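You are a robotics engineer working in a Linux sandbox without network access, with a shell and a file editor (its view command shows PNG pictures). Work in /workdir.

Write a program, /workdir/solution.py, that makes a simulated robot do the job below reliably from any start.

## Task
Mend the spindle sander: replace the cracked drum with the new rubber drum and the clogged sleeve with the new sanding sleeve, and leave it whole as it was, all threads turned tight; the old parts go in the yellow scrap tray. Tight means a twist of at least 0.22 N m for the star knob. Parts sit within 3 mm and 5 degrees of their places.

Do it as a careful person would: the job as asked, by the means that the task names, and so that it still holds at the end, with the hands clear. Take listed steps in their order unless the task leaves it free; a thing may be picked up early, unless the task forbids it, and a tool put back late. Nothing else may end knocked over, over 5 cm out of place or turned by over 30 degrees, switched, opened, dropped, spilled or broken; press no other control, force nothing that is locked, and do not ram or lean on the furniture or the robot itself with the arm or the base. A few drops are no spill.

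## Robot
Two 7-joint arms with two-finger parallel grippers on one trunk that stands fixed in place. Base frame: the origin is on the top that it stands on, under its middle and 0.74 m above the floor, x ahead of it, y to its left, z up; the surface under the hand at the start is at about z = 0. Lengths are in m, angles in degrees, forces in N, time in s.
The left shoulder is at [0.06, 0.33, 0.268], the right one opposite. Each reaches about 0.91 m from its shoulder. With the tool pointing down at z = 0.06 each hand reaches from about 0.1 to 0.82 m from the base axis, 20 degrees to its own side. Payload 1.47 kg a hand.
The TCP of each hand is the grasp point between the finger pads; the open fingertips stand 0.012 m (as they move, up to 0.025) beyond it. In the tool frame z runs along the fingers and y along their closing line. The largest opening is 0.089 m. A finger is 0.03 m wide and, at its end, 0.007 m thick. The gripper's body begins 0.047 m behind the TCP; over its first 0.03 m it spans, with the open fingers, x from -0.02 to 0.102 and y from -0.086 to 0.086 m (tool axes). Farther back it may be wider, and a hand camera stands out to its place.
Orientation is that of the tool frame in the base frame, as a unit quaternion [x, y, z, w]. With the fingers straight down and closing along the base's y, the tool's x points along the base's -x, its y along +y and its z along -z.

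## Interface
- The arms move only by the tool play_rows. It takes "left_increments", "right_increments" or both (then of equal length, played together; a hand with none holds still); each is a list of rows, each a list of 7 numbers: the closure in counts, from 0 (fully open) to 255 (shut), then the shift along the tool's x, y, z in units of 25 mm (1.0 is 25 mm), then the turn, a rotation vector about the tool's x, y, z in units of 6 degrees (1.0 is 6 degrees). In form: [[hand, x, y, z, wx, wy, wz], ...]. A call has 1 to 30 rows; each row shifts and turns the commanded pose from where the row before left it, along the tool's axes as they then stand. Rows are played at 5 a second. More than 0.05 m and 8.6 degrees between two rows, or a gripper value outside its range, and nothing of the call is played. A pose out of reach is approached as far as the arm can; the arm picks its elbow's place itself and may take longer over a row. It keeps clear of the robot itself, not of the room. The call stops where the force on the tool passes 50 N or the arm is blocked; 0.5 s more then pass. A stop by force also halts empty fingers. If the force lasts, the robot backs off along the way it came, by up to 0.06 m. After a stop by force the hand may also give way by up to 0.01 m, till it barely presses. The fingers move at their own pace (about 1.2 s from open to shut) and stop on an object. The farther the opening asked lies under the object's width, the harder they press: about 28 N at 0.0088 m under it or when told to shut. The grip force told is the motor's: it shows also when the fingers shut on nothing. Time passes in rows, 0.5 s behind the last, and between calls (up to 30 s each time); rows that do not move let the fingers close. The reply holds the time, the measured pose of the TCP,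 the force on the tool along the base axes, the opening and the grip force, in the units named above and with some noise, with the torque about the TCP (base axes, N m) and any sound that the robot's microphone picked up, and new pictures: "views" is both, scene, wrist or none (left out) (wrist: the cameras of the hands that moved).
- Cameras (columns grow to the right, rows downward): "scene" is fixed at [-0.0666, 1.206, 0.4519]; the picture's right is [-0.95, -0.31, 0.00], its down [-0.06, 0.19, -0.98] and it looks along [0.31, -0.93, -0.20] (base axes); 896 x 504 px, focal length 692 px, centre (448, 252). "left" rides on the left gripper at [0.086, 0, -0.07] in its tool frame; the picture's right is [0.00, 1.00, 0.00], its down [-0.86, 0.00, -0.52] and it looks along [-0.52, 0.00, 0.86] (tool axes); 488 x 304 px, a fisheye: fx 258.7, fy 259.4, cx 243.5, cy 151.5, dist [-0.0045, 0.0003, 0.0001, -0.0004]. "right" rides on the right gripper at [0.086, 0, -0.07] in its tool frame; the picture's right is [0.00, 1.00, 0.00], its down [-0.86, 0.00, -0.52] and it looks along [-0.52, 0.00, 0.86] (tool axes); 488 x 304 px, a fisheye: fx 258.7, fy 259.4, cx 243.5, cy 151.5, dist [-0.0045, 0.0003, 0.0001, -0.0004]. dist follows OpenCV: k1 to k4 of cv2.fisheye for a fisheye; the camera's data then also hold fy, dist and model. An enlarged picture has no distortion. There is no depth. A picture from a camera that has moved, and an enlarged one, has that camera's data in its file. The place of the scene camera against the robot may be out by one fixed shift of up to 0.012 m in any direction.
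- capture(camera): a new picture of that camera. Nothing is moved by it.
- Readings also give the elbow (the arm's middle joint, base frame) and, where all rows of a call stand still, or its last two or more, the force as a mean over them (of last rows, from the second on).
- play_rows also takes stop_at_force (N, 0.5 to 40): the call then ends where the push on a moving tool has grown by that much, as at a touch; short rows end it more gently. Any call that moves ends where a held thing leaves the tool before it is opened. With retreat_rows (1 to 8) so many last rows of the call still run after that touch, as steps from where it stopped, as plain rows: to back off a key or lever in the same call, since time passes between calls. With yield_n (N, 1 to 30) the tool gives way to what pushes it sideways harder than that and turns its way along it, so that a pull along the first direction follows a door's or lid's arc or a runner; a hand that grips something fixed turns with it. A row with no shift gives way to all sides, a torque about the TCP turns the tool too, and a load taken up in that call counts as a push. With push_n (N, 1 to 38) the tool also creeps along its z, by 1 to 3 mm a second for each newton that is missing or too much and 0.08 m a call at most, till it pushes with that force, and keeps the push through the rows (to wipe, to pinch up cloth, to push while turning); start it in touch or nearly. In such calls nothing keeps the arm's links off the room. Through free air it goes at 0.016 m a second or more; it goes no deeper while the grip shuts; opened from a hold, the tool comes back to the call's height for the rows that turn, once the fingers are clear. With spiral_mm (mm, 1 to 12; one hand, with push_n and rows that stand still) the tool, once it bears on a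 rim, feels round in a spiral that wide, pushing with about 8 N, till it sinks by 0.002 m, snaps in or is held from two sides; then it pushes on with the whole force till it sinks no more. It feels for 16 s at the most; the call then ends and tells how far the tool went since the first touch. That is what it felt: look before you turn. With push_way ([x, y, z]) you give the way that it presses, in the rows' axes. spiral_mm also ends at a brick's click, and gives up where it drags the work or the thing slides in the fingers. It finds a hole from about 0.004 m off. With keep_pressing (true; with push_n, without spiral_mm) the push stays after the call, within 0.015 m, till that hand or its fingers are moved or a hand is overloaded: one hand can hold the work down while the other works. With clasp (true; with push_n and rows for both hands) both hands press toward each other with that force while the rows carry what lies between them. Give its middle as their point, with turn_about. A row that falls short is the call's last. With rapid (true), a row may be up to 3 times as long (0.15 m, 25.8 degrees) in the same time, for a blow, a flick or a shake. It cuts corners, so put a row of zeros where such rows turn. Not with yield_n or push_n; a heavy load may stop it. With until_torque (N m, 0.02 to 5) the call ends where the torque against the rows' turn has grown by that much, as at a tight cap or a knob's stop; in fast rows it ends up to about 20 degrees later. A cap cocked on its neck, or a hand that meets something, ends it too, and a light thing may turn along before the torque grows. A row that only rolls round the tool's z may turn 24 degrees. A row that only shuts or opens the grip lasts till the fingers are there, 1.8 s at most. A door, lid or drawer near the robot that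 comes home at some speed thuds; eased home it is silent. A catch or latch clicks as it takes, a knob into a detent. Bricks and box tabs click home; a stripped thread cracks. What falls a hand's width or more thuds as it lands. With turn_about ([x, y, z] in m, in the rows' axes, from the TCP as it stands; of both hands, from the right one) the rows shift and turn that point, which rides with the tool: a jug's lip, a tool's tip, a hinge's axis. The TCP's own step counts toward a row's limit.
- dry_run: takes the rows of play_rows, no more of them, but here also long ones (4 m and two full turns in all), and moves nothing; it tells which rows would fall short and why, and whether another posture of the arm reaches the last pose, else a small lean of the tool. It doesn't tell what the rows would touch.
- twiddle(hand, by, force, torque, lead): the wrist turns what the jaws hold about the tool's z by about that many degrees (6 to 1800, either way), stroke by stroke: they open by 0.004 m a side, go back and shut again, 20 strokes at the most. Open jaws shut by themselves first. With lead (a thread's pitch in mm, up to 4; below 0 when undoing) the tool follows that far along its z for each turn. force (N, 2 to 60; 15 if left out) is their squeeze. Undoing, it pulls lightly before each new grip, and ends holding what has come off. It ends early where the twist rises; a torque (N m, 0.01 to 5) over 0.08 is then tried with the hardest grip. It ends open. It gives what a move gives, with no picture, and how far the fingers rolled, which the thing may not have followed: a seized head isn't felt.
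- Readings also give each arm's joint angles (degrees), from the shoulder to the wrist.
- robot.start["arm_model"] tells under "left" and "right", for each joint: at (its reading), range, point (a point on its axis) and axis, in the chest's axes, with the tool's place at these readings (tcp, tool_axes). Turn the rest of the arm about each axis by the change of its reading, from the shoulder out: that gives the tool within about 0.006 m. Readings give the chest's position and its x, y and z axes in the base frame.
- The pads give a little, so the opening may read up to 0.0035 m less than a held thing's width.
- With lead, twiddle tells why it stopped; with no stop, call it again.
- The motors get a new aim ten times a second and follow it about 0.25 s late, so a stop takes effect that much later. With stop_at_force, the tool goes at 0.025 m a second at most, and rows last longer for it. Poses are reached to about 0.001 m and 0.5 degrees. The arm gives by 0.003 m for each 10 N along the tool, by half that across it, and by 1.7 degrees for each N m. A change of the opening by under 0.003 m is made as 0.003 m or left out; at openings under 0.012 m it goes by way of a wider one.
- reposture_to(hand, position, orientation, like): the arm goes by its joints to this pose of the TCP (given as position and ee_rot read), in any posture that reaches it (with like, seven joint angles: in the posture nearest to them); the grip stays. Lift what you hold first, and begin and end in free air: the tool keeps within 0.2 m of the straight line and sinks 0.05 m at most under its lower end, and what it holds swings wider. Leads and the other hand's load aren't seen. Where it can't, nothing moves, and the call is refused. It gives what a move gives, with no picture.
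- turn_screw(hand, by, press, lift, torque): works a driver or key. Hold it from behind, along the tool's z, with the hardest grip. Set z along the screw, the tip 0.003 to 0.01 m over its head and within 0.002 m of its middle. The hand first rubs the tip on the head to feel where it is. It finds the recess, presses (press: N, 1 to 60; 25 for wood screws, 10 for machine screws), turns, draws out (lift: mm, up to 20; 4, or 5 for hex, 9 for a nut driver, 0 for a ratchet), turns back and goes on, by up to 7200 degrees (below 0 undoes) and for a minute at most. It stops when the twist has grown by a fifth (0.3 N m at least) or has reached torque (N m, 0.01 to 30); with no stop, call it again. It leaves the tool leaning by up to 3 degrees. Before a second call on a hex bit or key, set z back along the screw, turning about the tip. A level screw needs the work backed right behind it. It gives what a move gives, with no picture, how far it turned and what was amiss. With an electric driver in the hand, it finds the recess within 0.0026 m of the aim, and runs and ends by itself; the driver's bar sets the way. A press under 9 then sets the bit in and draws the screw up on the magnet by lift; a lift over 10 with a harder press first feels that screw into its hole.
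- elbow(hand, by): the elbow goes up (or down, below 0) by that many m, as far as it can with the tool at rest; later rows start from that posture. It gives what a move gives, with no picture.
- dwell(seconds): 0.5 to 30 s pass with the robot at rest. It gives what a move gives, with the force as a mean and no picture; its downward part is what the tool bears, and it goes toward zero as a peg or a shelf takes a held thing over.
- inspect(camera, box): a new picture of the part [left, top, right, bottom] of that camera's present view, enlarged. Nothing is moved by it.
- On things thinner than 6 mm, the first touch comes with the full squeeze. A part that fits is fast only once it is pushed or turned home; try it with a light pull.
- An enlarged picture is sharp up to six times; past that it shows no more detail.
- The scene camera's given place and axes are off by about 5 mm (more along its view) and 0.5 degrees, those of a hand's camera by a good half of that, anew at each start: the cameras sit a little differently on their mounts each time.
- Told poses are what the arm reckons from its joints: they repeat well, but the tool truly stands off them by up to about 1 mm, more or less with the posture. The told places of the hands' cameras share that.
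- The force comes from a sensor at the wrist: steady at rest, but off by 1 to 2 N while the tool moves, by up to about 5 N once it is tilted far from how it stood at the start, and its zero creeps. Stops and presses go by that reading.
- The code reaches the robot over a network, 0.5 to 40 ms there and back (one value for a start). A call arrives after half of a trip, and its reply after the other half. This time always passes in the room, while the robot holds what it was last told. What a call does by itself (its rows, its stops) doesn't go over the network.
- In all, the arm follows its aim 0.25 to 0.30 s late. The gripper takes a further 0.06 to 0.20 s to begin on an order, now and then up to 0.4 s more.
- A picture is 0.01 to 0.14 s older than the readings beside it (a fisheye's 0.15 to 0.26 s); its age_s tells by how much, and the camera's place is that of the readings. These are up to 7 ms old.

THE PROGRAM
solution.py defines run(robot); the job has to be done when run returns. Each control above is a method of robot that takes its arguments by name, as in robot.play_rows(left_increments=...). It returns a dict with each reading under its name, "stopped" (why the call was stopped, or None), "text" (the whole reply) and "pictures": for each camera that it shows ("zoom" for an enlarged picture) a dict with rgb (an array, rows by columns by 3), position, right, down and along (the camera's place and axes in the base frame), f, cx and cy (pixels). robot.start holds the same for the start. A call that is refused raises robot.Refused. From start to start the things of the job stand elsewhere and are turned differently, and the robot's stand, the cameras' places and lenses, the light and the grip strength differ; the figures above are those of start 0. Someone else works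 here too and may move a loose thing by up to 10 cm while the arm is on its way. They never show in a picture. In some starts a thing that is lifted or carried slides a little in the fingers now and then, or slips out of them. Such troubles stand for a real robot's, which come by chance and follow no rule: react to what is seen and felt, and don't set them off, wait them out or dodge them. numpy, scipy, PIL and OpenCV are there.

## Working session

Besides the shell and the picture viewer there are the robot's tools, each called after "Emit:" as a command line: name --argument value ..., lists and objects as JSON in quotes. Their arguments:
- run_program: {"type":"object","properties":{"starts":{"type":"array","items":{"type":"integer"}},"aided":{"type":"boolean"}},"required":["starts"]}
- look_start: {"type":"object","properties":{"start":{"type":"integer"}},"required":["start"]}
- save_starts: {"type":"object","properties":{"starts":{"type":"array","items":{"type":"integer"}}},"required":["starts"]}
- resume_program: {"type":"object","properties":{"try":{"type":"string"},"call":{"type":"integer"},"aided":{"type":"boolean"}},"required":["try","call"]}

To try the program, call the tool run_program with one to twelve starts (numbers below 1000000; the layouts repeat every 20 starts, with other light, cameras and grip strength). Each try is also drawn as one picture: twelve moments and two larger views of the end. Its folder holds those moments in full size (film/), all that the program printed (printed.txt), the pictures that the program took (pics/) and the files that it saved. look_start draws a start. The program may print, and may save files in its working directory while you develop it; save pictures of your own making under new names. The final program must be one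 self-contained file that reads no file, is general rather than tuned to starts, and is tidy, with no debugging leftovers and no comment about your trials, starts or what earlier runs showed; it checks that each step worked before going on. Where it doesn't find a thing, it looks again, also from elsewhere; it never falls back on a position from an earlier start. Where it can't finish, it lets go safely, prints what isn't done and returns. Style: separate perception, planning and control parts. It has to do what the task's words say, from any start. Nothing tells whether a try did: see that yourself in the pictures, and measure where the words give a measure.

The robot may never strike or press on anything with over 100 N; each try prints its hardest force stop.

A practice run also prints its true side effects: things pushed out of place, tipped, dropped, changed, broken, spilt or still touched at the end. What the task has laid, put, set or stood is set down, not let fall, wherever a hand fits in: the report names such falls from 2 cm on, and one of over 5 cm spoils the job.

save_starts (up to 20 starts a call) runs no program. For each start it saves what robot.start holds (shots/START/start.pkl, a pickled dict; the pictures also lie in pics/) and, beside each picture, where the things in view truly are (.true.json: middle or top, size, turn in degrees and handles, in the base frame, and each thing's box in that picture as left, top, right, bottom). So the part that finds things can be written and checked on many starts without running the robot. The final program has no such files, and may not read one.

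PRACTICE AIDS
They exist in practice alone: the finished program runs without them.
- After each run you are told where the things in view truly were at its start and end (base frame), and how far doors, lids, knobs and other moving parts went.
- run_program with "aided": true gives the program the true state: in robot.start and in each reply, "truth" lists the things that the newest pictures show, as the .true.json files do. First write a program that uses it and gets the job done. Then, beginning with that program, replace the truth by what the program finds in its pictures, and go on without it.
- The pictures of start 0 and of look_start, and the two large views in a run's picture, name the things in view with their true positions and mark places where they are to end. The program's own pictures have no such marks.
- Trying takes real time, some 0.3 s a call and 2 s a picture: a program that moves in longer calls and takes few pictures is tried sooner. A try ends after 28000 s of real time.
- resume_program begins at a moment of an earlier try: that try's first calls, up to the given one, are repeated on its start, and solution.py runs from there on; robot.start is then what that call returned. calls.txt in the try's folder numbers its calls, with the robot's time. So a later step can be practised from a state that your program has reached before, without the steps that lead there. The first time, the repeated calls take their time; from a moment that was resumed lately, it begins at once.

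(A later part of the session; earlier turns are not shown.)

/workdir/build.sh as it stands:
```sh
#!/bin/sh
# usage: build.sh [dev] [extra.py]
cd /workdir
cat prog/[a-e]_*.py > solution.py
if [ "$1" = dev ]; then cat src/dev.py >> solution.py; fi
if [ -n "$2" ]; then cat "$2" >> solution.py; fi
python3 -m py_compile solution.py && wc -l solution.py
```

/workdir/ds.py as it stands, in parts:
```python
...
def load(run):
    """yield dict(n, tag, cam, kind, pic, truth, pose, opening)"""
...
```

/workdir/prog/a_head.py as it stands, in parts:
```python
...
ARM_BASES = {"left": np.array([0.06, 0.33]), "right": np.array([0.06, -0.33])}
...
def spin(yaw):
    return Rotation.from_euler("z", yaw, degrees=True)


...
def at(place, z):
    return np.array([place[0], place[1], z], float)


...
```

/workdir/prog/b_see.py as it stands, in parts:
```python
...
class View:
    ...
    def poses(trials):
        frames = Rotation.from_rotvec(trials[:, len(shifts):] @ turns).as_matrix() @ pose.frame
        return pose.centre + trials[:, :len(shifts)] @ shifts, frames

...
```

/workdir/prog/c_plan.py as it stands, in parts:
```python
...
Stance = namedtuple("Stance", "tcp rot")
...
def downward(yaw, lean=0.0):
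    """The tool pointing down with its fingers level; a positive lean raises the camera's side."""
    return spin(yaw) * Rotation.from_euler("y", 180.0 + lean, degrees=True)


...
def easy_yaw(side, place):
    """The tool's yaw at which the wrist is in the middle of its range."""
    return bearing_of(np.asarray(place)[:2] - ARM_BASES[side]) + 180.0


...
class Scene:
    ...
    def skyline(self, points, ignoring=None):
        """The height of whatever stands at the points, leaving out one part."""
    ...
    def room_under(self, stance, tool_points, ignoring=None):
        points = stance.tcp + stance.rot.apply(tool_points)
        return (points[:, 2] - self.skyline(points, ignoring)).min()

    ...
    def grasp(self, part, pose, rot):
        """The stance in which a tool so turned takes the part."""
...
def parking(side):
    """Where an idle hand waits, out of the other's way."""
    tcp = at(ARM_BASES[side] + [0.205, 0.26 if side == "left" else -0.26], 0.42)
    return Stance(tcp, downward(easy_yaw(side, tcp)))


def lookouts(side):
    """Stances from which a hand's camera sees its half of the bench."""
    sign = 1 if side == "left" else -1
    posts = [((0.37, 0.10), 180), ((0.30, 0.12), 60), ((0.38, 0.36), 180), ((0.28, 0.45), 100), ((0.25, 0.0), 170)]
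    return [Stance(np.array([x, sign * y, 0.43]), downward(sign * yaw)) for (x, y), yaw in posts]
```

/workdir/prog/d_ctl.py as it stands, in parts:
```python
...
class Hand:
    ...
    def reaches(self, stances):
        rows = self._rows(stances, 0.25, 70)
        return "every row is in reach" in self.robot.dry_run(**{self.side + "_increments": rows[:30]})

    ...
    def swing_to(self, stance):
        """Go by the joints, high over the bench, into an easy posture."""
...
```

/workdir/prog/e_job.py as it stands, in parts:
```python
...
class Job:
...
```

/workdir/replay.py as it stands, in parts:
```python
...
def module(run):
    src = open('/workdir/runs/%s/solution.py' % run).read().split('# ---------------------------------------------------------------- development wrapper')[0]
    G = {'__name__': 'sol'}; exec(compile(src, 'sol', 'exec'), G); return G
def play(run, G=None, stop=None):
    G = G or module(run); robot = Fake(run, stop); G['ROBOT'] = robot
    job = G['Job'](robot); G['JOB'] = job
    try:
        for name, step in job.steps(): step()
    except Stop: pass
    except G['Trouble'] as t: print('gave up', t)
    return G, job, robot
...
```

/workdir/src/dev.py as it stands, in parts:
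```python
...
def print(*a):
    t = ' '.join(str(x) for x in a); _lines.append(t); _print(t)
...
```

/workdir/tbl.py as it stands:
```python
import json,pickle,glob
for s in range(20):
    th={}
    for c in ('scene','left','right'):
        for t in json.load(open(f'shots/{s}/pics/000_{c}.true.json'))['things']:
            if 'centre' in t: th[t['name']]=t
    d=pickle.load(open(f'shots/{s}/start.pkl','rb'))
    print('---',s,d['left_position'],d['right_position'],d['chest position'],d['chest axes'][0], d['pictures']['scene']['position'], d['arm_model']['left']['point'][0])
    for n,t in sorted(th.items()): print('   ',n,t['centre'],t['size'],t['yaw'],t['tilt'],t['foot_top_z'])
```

View /workdir/exp/o.png

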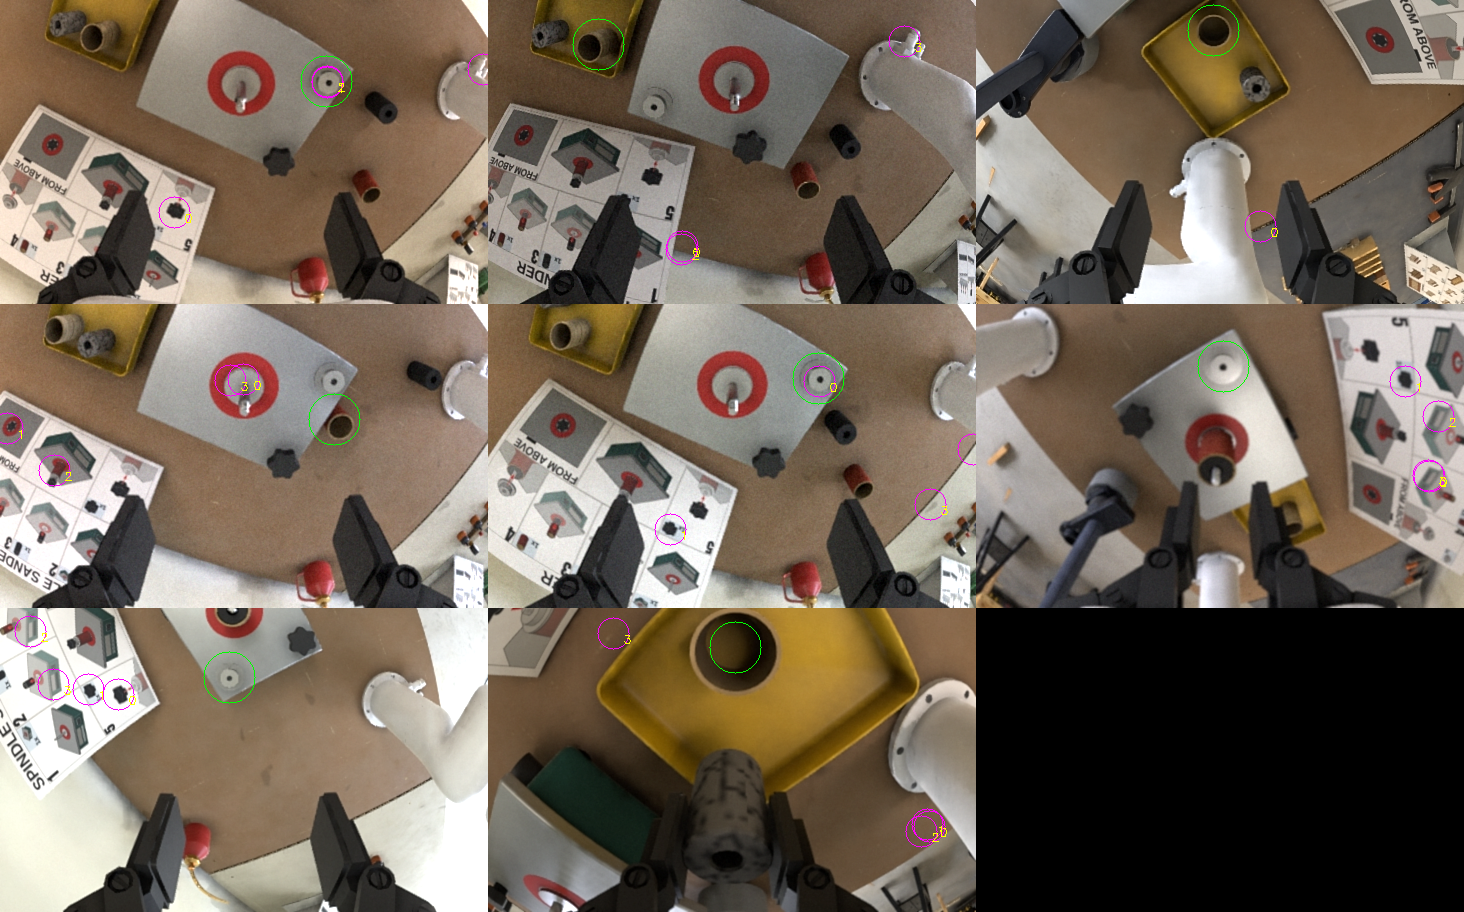

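```bash
cd /workdir/exp; cat > r10.py <<'EOF'
import sys; sys.path.insert(0, '/workdir')
import replay, numpy as np, cv2, pickle
ims = []
for run, stop in (('015_start32', 200), ('015_start37', None)):
    G = replay.module(run)
    if stop is None:
        L = pickle.load(open('/workdir/runs/%s/log.pkl' % run, 'rb')); stop = next(n for n, name, kw, tag, d, tr in L if name == 'dry_run' and 'left_increments' in kw and 'every row is in reach' not in d)
    G, job, robot = replay.play(run, G, stop)
    sc = job.scene; part = G['NEW_DRUM']; pose = sc.poses[part]; print(run, pose.centre, sc.poses[G['NEW_SLEEVE']].centre, sc.table)
    for tw in range(-135, 136, 30):
        row = []
        for lean in (0, -10, -20):
            st = sc.grasp(part, pose, G['downward'](G['easy_yaw']('left', pose.centre) + tw, lean))
            row.append('%4.0f/%4.0f' % (1000 * sc.room_under(st, G['BODY_POINTS'], part), 1000 * sc.room_under(st, G['finger_points'](0.06), part)))
        print(tw, row)
    pts = G['level_grid'](0.002, 0.0); h = sc.skyline(pts.reshape(-1, 3)).reshape(pts.shape[:2])
    ims.append(cv2.applyColorMap((h[::-1, ::-1] / 0.3 * 255).astype(np.uint8), cv2.COLORMAP_TURBO))
cv2.imwrite('/workdir/exp/o.png', np.hstack(ims))
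EOF
python3 r10.py
```

```text
015_start32 [0.16904843 0.23583801 0.03      ] [0.27672161 0.20501824 0.0295    ] Box(centre=array([0.26739875, 0.02814523]), yaw=np.float64(0.004570655469069667), half=array([0.09 , 0.115]))
-135 ['-196/  36', '-216/  33', '-236/  32']
-105 ['-196/  36', '-208/  33', '-221/  32']
-75 ['-196/  36', '-195/  33', '-190/  32']
-45 ['  -8/  36', ' -28/  33', ' -48/  32']
-15 ['   4/  36', ' -28/  33', ' -48/  32']
15 ['  -8/  36', ' -28/  33', ' -48/  32']
45 ['   4/  36', ' -13/  33', ' -31/  19']
75 ['-196/  36', '-192/  33', '-190/  32']
105 ['-196/  36', '-205/  33', '-211/  32']
135 ['-196/  36', '-216/  33', '-236/  32']
015_start37 [0.16394833 0.2384129  0.03      ] [0.30313004 0.26826649 0.0295    ] Box(centre=array([0.21359398, 0.03410824]), yaw=np.float64(1.0100213800783242), half=array([0.09 , 0.115]))
-135 ['-196/  36', '-216/  33', '-236/  32']
-105 ['-196/  36', '-208/  33', '-216/  32']
-75 ['-196/  36', '-195/  33', '-190/  32']
-45 [' -22/  36', ' -42/  33', ' -62/  32']
-15 ['  -8/  36', ' -28/  33', ' -48/  32']
15 ['   4/  36', ' -16/  33', ' -36/  32']
45 ['   4/  36', ' -16/  33', ' -36/  32']
75 ['-196/  36', '-195/  33', '-190/  32']
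105 ['-196/  36', '-205/-217', '-216/  32']
135 ['-196/  36', '-216/  33', '-236/  32']
```

View /workdir/exp/o.png

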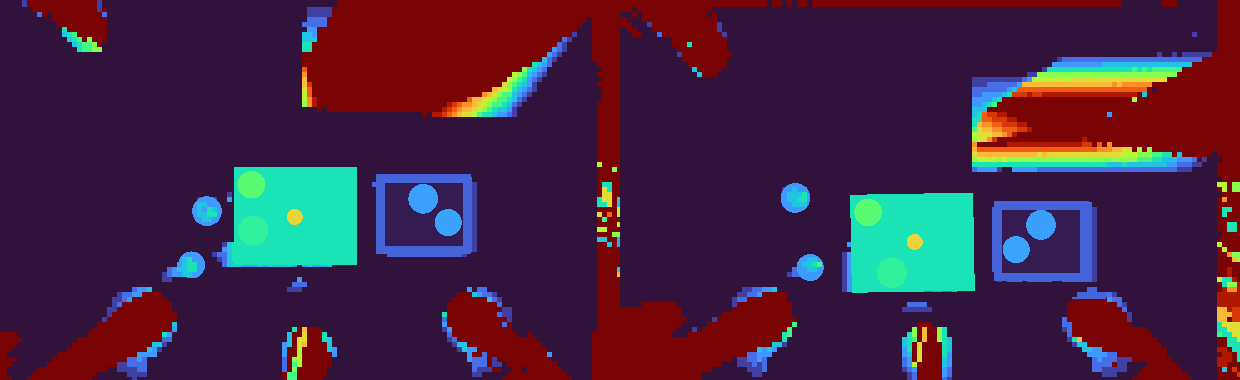

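```bash
cd /workdir; cat > exp/x_park.py <<'EOF'

def _run(robot):
    job = Job(robot)
    L, R = job.hands['left'], job.hands['right']
    for me, other, sign in ((R, L, 1), (L, R, -1)):
        base = ARM_BASES[other.side]
        for bearing, radius, twist in ((52, 0.33, 0), (75, 0.32, -75), (90, 0.32, -90), (105, 0.32, -90)):
            me.swing_to(lookouts(me.side)[0])
            tcp = at(base, 0.42) + spin(sign * bearing).apply([radius, 0, 0])
            try: other.swing_to(Stance(tcp, downward(easy_yaw(other.side, tcp) + sign * twist)))
            except Exception as e: print('refused', e); continue
            out = []
            for z in (0.21, 0.13, 0.3):
                for direction in (-90, -70, -52, -30):
                    lo, hi = 0.1, 0.36
                    for _ in range(6):
                        d = (lo + hi) / 2
                        p = at(base, z) + spin(sign * direction).apply([d, 0, 0])
                        far = at(base, z) + spin(sign * direction).apply([0.36, 0, 0])
                        rot = downward(sign * direction)
                        if me.reaches([Stance(at(far, 0.4), rot), Stance(far, rot), Stance(p, rot)]): hi = d
                        else: lo = d
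                    out.append(round(hi, 3))
            print(me.side, 'park', bearing, out)
        other.swing_to(parking(other.side))
        me.swing_to(parking(me.side))
EOF
./build.sh dev exp/x_park.py
```

```text
1528 solution.py
```

Emit:
run_program --starts '[10]' --aided true

```text
start 10: the program ran to its end; ended at 59 s after 616 calls; force stops 0; side effects: none; picture: runs/016_start10/film.png
truly, at the start (base frame, m): new rubber drum middle [0.363, 0.388, 0.03], turned -111.0 degrees; new sanding sleeve middle [0.275, 0.362, 0.03], turned -60.0 degrees; clamp washer middle [0.215, 0.13, 0.17], turned -90.0 degrees; star knob middle [0.215, 0.13, 0.189], turned -90.0 degrees; clogged sleeve middle [0.215, 0.13, 0.134], turned -90.0 degrees; yellow scrap tray top [0.22, -0.125, 0.004], turned -90.0 degrees; spindle sander middle [0.22, 0.13, 0.093], turned -90.0 degrees; leaflet middle [0.505, -0.103, 0.133], turned -91.0 degrees
truly, at the end (base frame, m): new rubber drum middle [0.363, 0.388, 0.03], turned -111.0 degrees; new sanding sleeve middle [0.275, 0.362, 0.03], turned -60.0 degrees; clamp washer middle [0.215, 0.13, 0.17], turned -90.0 degrees; star knob middle [0.215, 0.13, 0.189], turned -90.0 degrees; clogged sleeve middle [0.215, 0.13, 0.134], turned -90.0 degrees; yellow scrap tray top [0.22, -0.125, 0.004], turned -90.0 degrees; long side board middle [0.185, -0.706, 0.031], turned 0.0 degrees; long side board middle [0.185, -0.752, 0.031], turned 0.0 degrees; long side board middle [0.185, -0.798, 0.031], turned 0.0 degrees
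right park 52 [0.336, 0.238, 0.25, 0.246, 0.356, 0.181, 0.21, 0.214, 0.25, 0.25, 0.238, 0.218]
right park 75 [0.202, 0.222, 0.242, 0.254, 0.36, 0.185, 0.185, 0.218, 0.23, 0.25, 0.25, 0.234]
right park 90 [0.189, 0.21, 0.222, 0.25, 0.36, 0.173, 0.185, 0.197, 0.234, 0.238, 0.25, 0.246]
right park 105 [0.177, 0.197, 0.214, 0.23, 0.36, 0.173, 0.177, 0.185, 0.234, 0.234, 0.242, 0.25]
left park 52 [0.214, 0.242, 0.25, 0.242, 0.356, 0.181, 0.21, 0.21, 0.246, 0.246, 0.234, 0.214]
left park 75 [0.202, 0.218, 0.238, 0.246, 0.356, 0.181, 0.181, 0.21, 0.23, 0.246, 0.246, 0.234]
left park 90 [0.189, 0.197, 0.21, 0.242, 0.356, 0.173, 0.185, 0.189, 0.23, 0.238, 0.25, 0.242]
left park 105 [0.177, 0.197, 0.21, 0.23, 0.356, 0.173, 0.177, 0.185, 0.234, 0.23, 0.242, 0.246]
```

```bash
cd /workdir; cat > troubles.py <<'EOF'
"""List what the world did in runs: moves of loose things, slides and slips in the fingers."""
import sys, pickle, glob, numpy as np
from scipy.spatial.transform import Rotation
for path in sorted(sum((glob.glob('/workdir/runs/%s*/log.pkl' % a) for a in sys.argv[1:]), [])):
    L = pickle.load(open(path, 'rb')); out = []; last = {}; intool = {}; state = None
    for n, name, kw, tag, d, tr in L:
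        if 'left_position' in d: state = d
        if d.get('stopped') and 'left the tool' in d['stopped']: out.append('#%d SLIP' % n)
        if d.get('heard'): out.append('#%d heard %s' % (n, d['heard']))
        for t in d.get('truth', []):
            if 'centre' not in t or 'board' in t['name']: continue
            c = np.array(t['centre']); k = t['name']; holder = None
            for side in ('left', 'right'):
                R = Rotation.from_quat(state[side + '_ee_rot']); loc = R.inv().apply(c - state[side + '_position'])
                if state[side + '_grasp_force'] > 3 and np.linalg.norm(loc) < 0.045 and abs(loc[1]) < 0.005: holder = side; break
            if holder and not (np.linalg.norm(c[:2] - last.get('S', c)[:2]) < 0.003 and c[2] < 0.2):
                if k in intool and (np.abs(loc - intool[k][0]).max() > 0.0025 or abs(t['tilt'] - intool[k][1]) > 3):
                    out.append('#%d slide %s %s tilt %s->%s' % (n, k, np.round(1000 * (loc - intool[k][0]), 1), intool[k][1], t['tilt']))
                intool[k] = (loc, t['tilt'])
            elif not holder:
                if k in last and not last[k][1] and np.linalg.norm(c - last[k][0]) > 0.004:
                    out.append('#%d moved %s %s -> %s tilt %s' % (n, k, last[k][0].tolist(), c.tolist(), t['tilt']))
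                intool.pop(k, None)
            if k == 'star knob': last.setdefault('S', c)
            last[k] = (c, holder)
    print(path.split('/')[-2], '; '.join(out))
EOF
python3 troubles.py 015; grep -h "o0.03[0-7]" runs/015_start*/log.txt | grep " l " | grep -o "o0.03[0-9]* g[0-9]*" | sort | uniq -c; python3 tbl.py | cut -c1-160
```

```text
015_start21 
015_start22 
015_start23 
015_start25 #254 SLIP
015_start29 
015_start32 
015_start34 
015_start37 
015_start38 
015_start46 #215 moved new rubber drum [0.159, 0.204, 0.03] -> [0.196, 0.157, 0.03] tilt 0
015_start47 
015_start50 
      3 o0.0351 g17
      1 o0.0351 g18
      1 o0.0355 g15
      7 o0.0355 g16
      5 o0.0356 g16
      4 o0.0356 g17
      4 o0.0356 g18
      1 o0.0357 g14
      3 o0.0357 g15
      1 o0.0360 g14
      3 o0.0360 g15
      4 o0.0361 g14
      1 o0.0366 g22
      1 o0.0367 g28
      1 o0.0369 g26
      1 o0.0371 g20
      1 o0.0372 g28
      1 o0.0373 g26
      2 o0.0374 g20
      1 o0.0374 g26
      1 o0.0375 g22
      1 o0.0375 g27
      3 o0.0375 g28
      2 o0.0376 g24
      1 o0.0376 g27
      1 o0.0377 g22
      2 o0.0377 g28
--- 0 [0.3128, 0.2353, 0.4804] [0.3849, -0.074, 0.3862] [0.0001, 0.0, 0.2681] [1.0, 0.0004, 0.0] [-0.0666  1.206   0.4519] [0.06, 0.33, 0.0]
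    clamp washer [0.265, 0.03, 0.17] [0.044, 0.042, 0.012] -90.0 0 [0.164, 0.176]
    clogged sleeve [0.265, 0.03, 0.134] [0.044, 0.044, 0.059] -90.0 0 [0.104, 0.163]
    leaflet [0.53, -0.147, 0.133] [0.42, 0.193, 0.265] -103.0 0 [0.0, 0.265]
    new rubber drum [0.224, 0.23, 0.03] [0.038, 0.038, 0.06] -46.0 0 [0.0, 0.06]
    new sanding sleeve [0.341, 0.322, 0.03] [0.044, 0.044, 0.059] -59.0 0 [0.0, 0.059]
    spindle sander [0.27, 0.03, 0.093] [0.23, 0.19, 0.185] -90.0 0 [0.0, 0.185]
    star knob [0.265, 0.03, 0.189] [0.042, 0.039, 0.026] -90.0 0 [0.176, 0.202]
    yellow scrap tray [0.27, -0.225, 0.018] [0.18, 0.15, 0.035] -90.0 0 [0.0, 0.035]
--- 1 [0.3766, 0.1095, 0.419] [0.3463, -0.1831, 0.4588] [0.0001, 0.0001, 0.2682] [1.0, 0.0004, 0.0] [-0.0625 -0.1315  1.093 ] [0.06, 0.33, 0.0]
    clamp washer [0.265, -0.07, 0.17] [0.044, 0.042, 0.012] -90.0 0 [0.164, 0.176]
    clogged sleeve [0.265, -0.07, 0.134] [0.044, 0.044, 0.059] -90.0 0 [0.104, 0.163]
    leaflet [0.596, -0.217, 0.133] [0.42, 0.193, 0.265] -91.0 0 [0.0, 0.265]
    new rubber drum [0.197, 0.162, 0.03] [0.038, 0.038, 0.06] 147.0 0 [0.0, 0.06]
    new sanding sleeve [0.341, 0.257, 0.03] [0.044, 0.044, 0.059] -122.0 0 [0.0, 0.059]
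    spindle sander [0.27, -0.07, 0.093] [0.23, 0.19, 0.185] -90.0 0 [0.0, 0.185]
    star knob [0.265, -0.07, 0.189] [0.042, 0.039, 0.026] -90.0 0 [0.176, 0.202]
--- 2 [0.3846, 0.0701, 0.411] [0.327, -0.2149, 0.4701] [-0.0002, -0.0, 0.2679] [1.0, 0.0004, 0.0] [-0.197  -1.3324  0.51  ] [0.06, 0.33, 0.0]
    clamp washer [0.265, -0.07, 0.17] [0.044, 0.042, 0.012] -90.0 0 [0.164, 0.176]
    clogged sleeve [0.265, -0.07, 0.134] [0.044, 0.044, 0.059] -90.0 0 [0.104, 0.163]
    new rubber drum [0.42, 0.014, 0.03] [0.038, 0.038, 0.06] 163.0 0 [0.0, 0.06]
    new sanding sleeve [0.184, 0.211, 0.03] [0.044, 0.044, 0.059] -57.0 0 [0.0, 0.059]
    spindle sander [0.27, -0.07, 0.093] [0.23, 0.19, 0.185] -90.0 0 [0.0, 0.185]
    star knob [0.265, -0.07, 0.189] [0.042, 0.039, 0.026] -90.0 0 [0.176, 0.202]
--- 3 [0.2849, 0.2689, 0.4413] [0.3205, -0.0138, 0.4687] [0.0, 0.0001, 0.268] [1.0, 0.0004, 0.0] [0.0256 0.8198 0.4494] [0.06, 0.33, 0.0]
    clamp washer [0.215, 0.08, 0.17] [0.044, 0.042, 0.012] -90.0 0 [0.164, 0.176]
    clogged sleeve [0.215, 0.08, 0.134] [0.044, 0.044, 0.059] -90.0 0 [0.104, 0.163]
    new rubber drum [0.374, 0.276, 0.03] [0.038, 0.038, 0.06] 75.0 0 [0.0, 0.06]
    new sanding sleeve [0.191, 0.287, 0.03] [0.044, 0.044, 0.059] -52.0 0 [0.0, 0.059]
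    spindle sander [0.22, 0.08, 0.093] [0.23, 0.19, 0.185] -90.0 0 [0.0, 0.185]
    star knob [0.215, 0.08, 0.189] [0.042, 0.039, 0.026] -90.0 0 [0.176, 0.202]
--- 4 [0.3385, 0.464, 0.4393] [0.3178, 0.0418, 0.4807] [0.0, 0.0001, 0.2679] [1.0, 0.0, 0.0] [0.0918 0.9762 0.3947] [0.06, 0.33, 0.0]
    clamp washer [0.265, 0.13, 0.17] [0.044, 0.042, 0.012] -90.0 0 [0.164, 0.176]
    clogged sleeve [0.265, 0.13, 0.134] [0.044, 0.044, 0.059] -90.0 0 [0.104, 0.163]
    new rubber drum [0.447, 0.276, 0.03] [0.038, 0.038, 0.06] 65.0 0 [0.0, 0.06]
    new sanding sleeve [0.32, 0.392, 0.03] [0.044, 0.044, 0.059] 124.0 0 [0.0, 0.059]
    spindle sander [0.27, 0.13, 0.093] [0.23, 0.19, 0.185] -90.0 0 [0.0, 0.185]
    star knob [0.265, 0.13, 0.189] [0.042, 0.039, 0.026] -90.0 0 [0.176, 0.202]
--- 5 [0.3326, 0.2071, 0.478] [0.3788, -0.0991, 0.3784] [0.0001, -0.0001, 0.268] [1.0, 0.0004, 0.0] [0.0662 0.8194 0.4803] [0.06, 0.33, 0.0]
    clamp washer [0.265, 0.03, 0.17] [0.044, 0.042, 0.012] -90.0 0 [0.164, 0.176]
    clogged sleeve [0.265, 0.03, 0.134] [0.044, 0.044, 0.059] -90.0 0 [0.104, 0.163]
    leaflet [0.545, -0.123, 0.133] [0.42, 0.193, 0.265] -101.0 0 [0.0, 0.265]
    new rubber drum [0.292, 0.209, 0.03] [0.038, 0.038, 0.06] -128.0 0 [0.0, 0.06]
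    new sanding sleeve [0.182, 0.276, 0.03] [0.044, 0.044, 0.059] 88.0 0 [0.0, 0.059]
    spindle sander [0.27, 0.03, 0.093] [0.23, 0.19, 0.185] -90.0 0 [0.0, 0.185]
    star knob [0.265, 0.03, 0.189] [0.042, 0.039, 0.026] -90.0 0 [0.176, 0.202]
    yellow scrap tray [0.27, -0.225, 0.018] [0.18, 0.15, 0.035] -90.0 0 [0.0, 0.035]
--- 6 [0.3776, 0.1066, 0.4392] [0.4368, -0.2312, 0.3906] [0.0002, 0.0, 0.2679] [1.0, 0.0, 0.0] [ 0.1617 -0.9447  0.5518] [0.06, 0.33, 0.0]
    clamp washer [0.265, -0.07, 0.17] [0.044, 0.042, 0.012] -90.0 0 [0.164, 0.176]
    clogged sleeve [0.265, -0.07, 0.134] [0.044, 0.044, 0.059] -90.0 0 [0.104, 0.163]
    leaflet [0.575, -0.244, 0.133] [0.42, 0.193, 0.265] -85.0 0 [0.0, 0.265]
    new rubber drum [0.159, 0.204, 0.03] [0.038, 0.038, 0.06] -138.0 0 [0.0, 0.06]
    new sanding sleeve [0.257, 0.128, 0.03] [0.044, 0.044, 0.059] 165.0 0 [0.0, 0.059]
    spindle sander [0.27, -0.07, 0.093] [0.23, 0.19, 0.185] -90.0 0 [0.0, 0.185]
    star knob [0.265, -0.07, 0.189] [0.042, 0.039, 0.026] -90.0 0 [0.176, 0.202]
    yellow scrap tray [0.27, -0.325, 0.018] [0.18, 0.15, 0.035] -90.0 0 [0.0, 0.035]
--- 7 [0.3647, 0.145, 0.4089] [0.3372, -0.1995, 0.4791] [0.0001, -0.0, 0.268] [1.0, 0.0004, 0.0] [-0.0617 -0.1451  1.0643] [0.06, 0.33, 0.0]
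    clamp washer [0.265, -0.07, 0.17] [0.044, 0.042, 0.012] -90.0 0 [0.164, 0.176]
    clogged sleeve [0.265, -0.07, 0.134] [0.044, 0.044, 0.059] -90.0 0 [0.104, 0.163]
    leaflet [0.531, -0.176, 0.133] [0.42, 0.193, 0.265] -98.0 0 [0.0, 0.265]
    new rubber drum [0.257, 0.127, 0.03] [0.038, 0.038, 0.06] -147.0 0 [0.0, 0.06]
    new sanding sleeve [0.328, 0.238, 0.03] [0.044, 0.044, 0.059] -1.0 0 [0.0, 0.059]
    spindle sander [0.27, -0.07, 0.093] [0.23, 0.19, 0.185] -90.0 0 [0.0, 0.185]
    star knob [0.265, -0.07, 0.189] [0.042, 0.039, 0.026] -90.0 0 [0.176, 0.202]
--- 8 [0.3694, 0.1283, 0.4052] [0.3451, -0.1865, 0.4513] [-0.0002, -0.0, 0.268] [1.0, 0.0004, 0.0] [-0.1505  0.3123  0.9724] [0.06, 0.33, 0.0]
    clamp washer [0.265, -0.07, 0.17] [0.044, 0.042, 0.012] -90.0 0 [0.164, 0.176]
    clogged sleeve [0.265, -0.07, 0.134] [0.044, 0.044, 0.059] -90.0 0 [0.104, 0.163]
    leaflet [0.504, -0.242, 0.133] [0.42, 0.193, 0.265] -85.0 0 [0.0, 0.265]
    new rubber drum [0.236, 0.158, 0.03] [0.038, 0.038, 0.06] -131.0 0 [0.0, 0.06]
    new sanding sleeve [0.21, 0.236, 0.03] [0.044, 0.044, 0.059] -150.0 0 [0.0, 0.059]
    spindle sander [0.27, -0.07, 0.093] [0.23, 0.19, 0.185] -90.0 0 [0.0, 0.185]
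    star knob [0.265, -0.07, 0.189] [0.042, 0.039, 0.026] -90.0 0 [0.176, 0.202]
--- 9 [0.3057, 0.2445, 0.4082] [0.3912, 0.0141, 0.3948] [-0.0, -0.0001, 0.2681] [1.0, 0.0004, 0.0] [-0.0433  0.0706  1.0945] [0.06, 0.33, 0.0]
    clamp washer [0.265, 0.08, 0.17] [0.044, 0.042, 0.012] -90.0 0 [0.164, 0.176]
    clogged sleeve [0.265, 0.08, 0.134] [0.044, 0.044, 0.059] -90.0 0 [0.104, 0.163]
    leaflet [0.522, -0.082, 0.133] [0.42, 0.193, 0.265] -99.0 0 [0.0, 0.265]
    new rubber drum [0.082, 0.139, 0.03] [0.038, 0.038, 0.06] 166.0 0 [0.0, 0.06]
    new sanding sleeve [0.262, 0.288, 0.03] [0.044, 0.044, 0.059] 128.0 0 [0.0, 0.059]
    spindle sander [0.27, 0.08, 0.093] [0.23, 0.19, 0.185] -90.0 0 [0.0, 0.185]
    star knob [0.265, 0.08, 0.189] [0.042, 0.039, 0.026] -90.0 0 [0.176, 0.202]
    yellow scrap tray [0.27, -0.175, 0.018] [0.18, 0.15, 0.035] -90.0 0 [0.0, 0.035]
--- 10 [0.2692, 0.2844, 0.4822] [0.3188, 0.0288, 0.4594] [-0.0001, -0.0001, 0.2681] [1.0, 0.0, 0.0] [-0.7141 -0.7893  1.2985] [0.06, 0.33, 0.0]
    clamp washer [0.215, 0.13, 0.17] [0.044, 0.042, 0.012] -90.0 0 [0.164, 0.176]
    clogged sleeve [0.215, 0.13, 0.134] [0.044, 0.044, 0.059] -90.0 0 [0.104, 0.163]
    leaflet [0.505, -0.103, 0.133] [0.42, 0.193, 0.265] -91.0 0 [0.0, 0.265]
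    new rubber drum [0.363, 0.388, 0.03] [0.038, 0.038, 0.06] -111.0 0 [0.0, 0.06]
    new sanding sleeve [0.275, 0.362, 0.03] [0.044, 0.044, 0.059] -60.0 0 [0.0, 0.059]
    spindle sander [0.22, 0.13, 0.093] [0.23, 0.19, 0.185] -90.0 0 [0.0, 0.185]
    star knob [0.215, 0.13, 0.189] [0.042, 0.039, 0.026] -90.0 0 [0.176, 0.202]
--- 11 [0.3376, 0.1985, 0.432] [0.356, -0.1642, 0.4456] [-0.0, 0.0, 0.2681] [1.0, 0.0004, 0.0] [ 0.0931 -0.9301  0.5671] [0.06, 0.33, 0.0]
    clamp washer [0.265, -0.02, 0.17] [0.044, 0.042, 0.012] -90.0 0 [0.164, 0.176]
    clogged sleeve [0.265, -0.02, 0.134] [0.044, 0.044, 0.059] -90.0 0 [0.104, 0.163]
    leaflet [0.535, -0.293, 0.133] [0.42, 0.193, 0.265] -82.0 0 [0.0, 0.265]
    new rubber drum [0.409, 0.237, 0.03] [0.038, 0.038, 0.06] 74.0 0 [0.0, 0.06]
    new sanding sleeve [0.318, 0.188, 0.03] [0.044, 0.044, 0.059] -17.0 0 [0.0, 0.059]
    spindle sander [0.27, -0.02, 0.093] [0.23, 0.19, 0.185] -90.0 0 [0.0, 0.185]
    star knob [0.265, -0.02, 0.189] [0.042, 0.039, 0.026] -90.0 0 [0.176, 0.202]
--- 12 [0.3843, 0.259, 0.3886] [0.3861, -0.0637, 0.4797] [-0.0, 0.0, 0.2679] [1.0, 0.0004, 0.0] [-0.3041  1.5078  0.4917] [0.06, 0.33, 0.0]
    clamp washer [0.265, 0.03, 0.17] [0.044, 0.042, 0.012] -90.0 0 [0.164, 0.176]
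    clogged sleeve [0.265, 0.03, 0.134] [0.044, 0.044, 0.059] -90.0 0 [0.104, 0.163]
    new rubber drum [0.166, 0.243, 0.03] [0.038, 0.038, 0.06] -37.0 0 [0.0, 0.06]
    new sanding sleeve [0.276, 0.211, 0.03] [0.044, 0.044, 0.059] -132.0 0 [0.0, 0.059]
    spindle sander [0.27, 0.03, 0.093] [0.23, 0.19, 0.185] -90.0 0 [0.0, 0.185]
    star knob [0.265, 0.03, 0.189] [0.042, 0.039, 0.026] -90.0 0 [0.176, 0.202]
--- 13 [0.3374, 0.1985, 0.4348] [0.5495, -0.3302, 0.3568] [0.0, 0.0, 0.268] [1.0, 0.0, 0.0] [-0.028  -0.5765  0.8964] [0.06, 0.33, 0.0]
    clamp washer [0.215, -0.02, 0.17] [0.044, 0.042, 0.012] -90.0 0 [0.164, 0.176]
    clogged sleeve [0.215, -0.02, 0.134] [0.044, 0.044, 0.059] -90.0 0 [0.104, 0.163]
    leaflet [0.501, -0.226, 0.133] [0.42, 0.193, 0.265] -89.0 0 [0.0, 0.265]
    new rubber drum [0.163, 0.256, 0.03] [0.038, 0.038, 0.06] 164.0 0 [0.0, 0.06]
    new sanding sleeve [0.384, 0.287, 0.03] [0.044, 0.044, 0.059] -140.0 0 [0.0, 0.059]
    star knob [0.215, -0.02, 0.189] [0.042, 0.039, 0.026] -90.0 0 [0.176, 0.202]
--- 14 [0.3864, 0.5076, 0.454] [0.3268, -0.3299, 0.3566] [0.0001, 0.0001, 0.2678] [1.0, 0.0, 0.0] [ 0.0371 -0.6648  0.8273] [0.06, 0.33, 0.0]
    clamp washer [0.165, 0.08, 0.17] [0.044, 0.042, 0.012] -90.0 0 [0.164, 0.176]
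    clogged sleeve [0.165, 0.08, 0.134] [0.044, 0.044, 0.059] -90.0 0 [0.104, 0.163]
    leaflet [0.449, -0.121, 0.133] [0.42, 0.193, 0.265] -82.0 0 [0.0, 0.265]
    new rubber drum [0.199, 0.302, 0.03] [0.038, 0.038, 0.06] 83.0 0 [0.0, 0.06]
    new sanding sleeve [0.3, 0.279, 0.03] [0.044, 0.044, 0.059] -62.0 0 [0.0, 0.059]
    oil can [0.53, 0.52, 0.093] [0.186, 0.078, 0.186] -70.0 0 [0.0, 0.186]
    star knob [0.165, 0.08, 0.189] [0.042, 0.039, 0.026] -90.0 0 [0.176, 0.202]
    yellow scrap tray [0.17, -0.175, 0.018] [0.18, 0.15, 0.035] -90.0 0 [0.0, 0.035]
--- 15 [0.3805, 0.0944, 0.4242] [0.346, -0.1842, 0.403] [-0.0001, 0.0, 0.2679] [1.0, 0.0004, 0.0] [ 0.0436 -0.859   0.5685] [0.06, 0.33, 0.0]
    clamp washer [0.265, -0.07, 0.17] [0.044, 0.042, 0.012] -90.0 0 [0.164, 0.176]
    clogged sleeve [0.265, -0.07, 0.134] [0.044, 0.044, 0.059] -90.0 0 [0.104, 0.163]
    leaflet [0.583, -0.209, 0.133] [0.42, 0.193, 0.265] -79.0 0 [0.0, 0.265]
    new rubber drum [0.414, 0.19, 0.03] [0.038, 0.038, 0.06] -108.0 0 [0.0, 0.06]
    new sanding sleeve [0.329, 0.228, 0.03] [0.044, 0.044, 0.059] -12.0 0 [0.0, 0.059]
    spindle sander [0.27, -0.07, 0.093] [0.23, 0.19, 0.185] -90.0 0 [0.0, 0.185]
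    star knob [0.265, -0.07, 0.189] [0.042, 0.039, 0.026] -90.0 0 [0.176, 0.202]
    yellow scrap tray [0.27, -0.325, 0.018] [0.18, 0.15, 0.035] -90.0 0 [0.0, 0.035]
--- 16 [0.4083, 0.4846, 0.4219] [0.3912, 0.0142, 0.4232] [-0.0001, 0.0, 0.2681] [1.0, 0.0004, 0.0] [-0.1353 -0.0552  1.0891] [0.06, 0.33, 0.0]
    clamp washer [0.215, 0.08, 0.17] [0.044, 0.042, 0.012] -90.0 0 [0.164, 0.176]
    clogged sleeve [0.215, 0.08, 0.134] [0.044, 0.044, 0.059] -90.0 0 [0.104, 0.163]
    leaflet [0.479, -0.154, 0.133] [0.42, 0.193, 0.265] -96.0 0 [0.0, 0.265]
    new rubber drum [0.383, 0.266, 0.03] [0.038, 0.038, 0.06] -147.0 0 [0.0, 0.06]
    new sanding sleeve [0.286, 0.301, 0.03] [0.044, 0.044, 0.059] -19.0 0 [0.0, 0.059]
    oil can [0.58, 0.521, 0.093] [0.186, 0.078, 0.186] -70.0 0 [0.0, 0.186]
    spindle sander [0.22, 0.08, 0.093] [0.23, 0.19, 0.185] -90.0 0 [0.0, 0.185]
    star knob [0.215, 0.08, 0.189] [0.042, 0.039, 0.026] -90.0 0 [0.176, 0.202]
--- 17 [0.324, 0.2205, 0.4268] [0.3268, -0.3297, 0.4271] [-0.0, 0.0, 0.2681] [1.0, 0.0, 0.0] [-0.1707  0.1168  1.0902] [0.06, 0.33, 0.0]
    clamp washer [0.215, 0.03, 0.17] [0.044, 0.042, 0.012] -90.0 0 [0.164, 0.176]
    clogged sleeve [0.215, 0.03, 0.134] [0.044, 0.044, 0.059] -90.0 0 [0.104, 0.163]
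    leaflet [0.453, -0.298, 0.133] [0.42, 0.193, 0.265] -89.0 0 [0.0, 0.265]
    new rubber drum [0.166, 0.236, 0.03] [0.038, 0.038, 0.06] 98.0 0 [0.0, 0.06]
    new sanding sleeve [0.304, 0.265, 0.03] [0.044, 0.044, 0.059] -27.0 0 [0.0, 0.059]
    spindle sander [0.22, 0.03, 0.093] [0.23, 0.19, 0.185] -90.0 0 [0.0, 0.185]
    star knob [0.215, 0.03, 0.189] [0.042, 0.039, 0.026] -90.0 0 [0.176, 0.202]
    yellow scrap tray [0.22, -0.225, 0.018] [0.18, 0.15, 0.035] -90.0 0 [0.0, 0.035]
--- 18 [0.4579, 0.0704, 0.4423] [0.3215, -0.2231, 0.4478] [0.0001, -0.0001, 0.268] [1.0, 0.0, 0.0] [-0.108   0.0294  1.1438] [0.06, 0.33, 0.0]
    clamp washer [0.265, -0.07, 0.17] [0.044, 0.042, 0.012] -90.0 0 [0.164, 0.176]
    clogged sleeve [0.265, -0.07, 0.134] [0.044, 0.044, 0.059] -90.0 0 [0.104, 0.163]
    new rubber drum [0.107, 0.194, 0.03] [0.038, 0.038, 0.06] -139.0 0 [0.0, 0.06]
    new sanding sleeve [0.261, 0.093, 0.03] [0.044, 0.044, 0.059] 64.0 0 [0.0, 0.059]
    spindle sander [0.27, -0.07, 0.093] [0.23, 0.19, 0.185] -90.0 0 [0.0, 0.185]
    star knob [0.265, -0.07, 0.189] [0.042, 0.039, 0.026] -90.0 0 [0.176, 0.202]
--- 19 [0.3639, 0.1459, 0.4099] [0.3614, -0.1512, 0.3771] [-0.0001, 0.0, 0.268] [1.0, 0.0004, 0.0] [-0.1432 -0.1106  1.1174] [0.06, 0.33, 0.0]
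    clamp washer [0.265, -0.07, 0.17] [0.044, 0.042, 0.012] -90.0 0 [0.164, 0.176]
    clogged sleeve [0.265, -0.07, 0.134] [0.044, 0.044, 0.059] -90.0 0 [0.104, 0.163]
    leaflet [0.585, -0.268, 0.133] [0.42, 0.193, 0.265] -82.0 0 [0.0, 0.265]
    new rubber drum [0.213, 0.219, 0.03] [0.038, 0.038, 0.06] 0.0 0 [0.0, 0.06]
    new sanding sleeve [0.271, 0.307, 0.03] [0.044, 0.044, 0.059] -46.0 0 [0.0, 0.059]
    spindle sander [0.27, -0.07, 0.093] [0.23, 0.19, 0.185] -90.0 0 [0.0, 0.185]
    star knob [0.265, -0.07, 0.189] [0.042, 0.039, 0.026] -90.0 0 [0.176, 0.202]
    yellow scrap tray [0.27, -0.325, 0.018] [0.18, 0.15, 0.035] -90.0 0 [0.0, 0.035]
```

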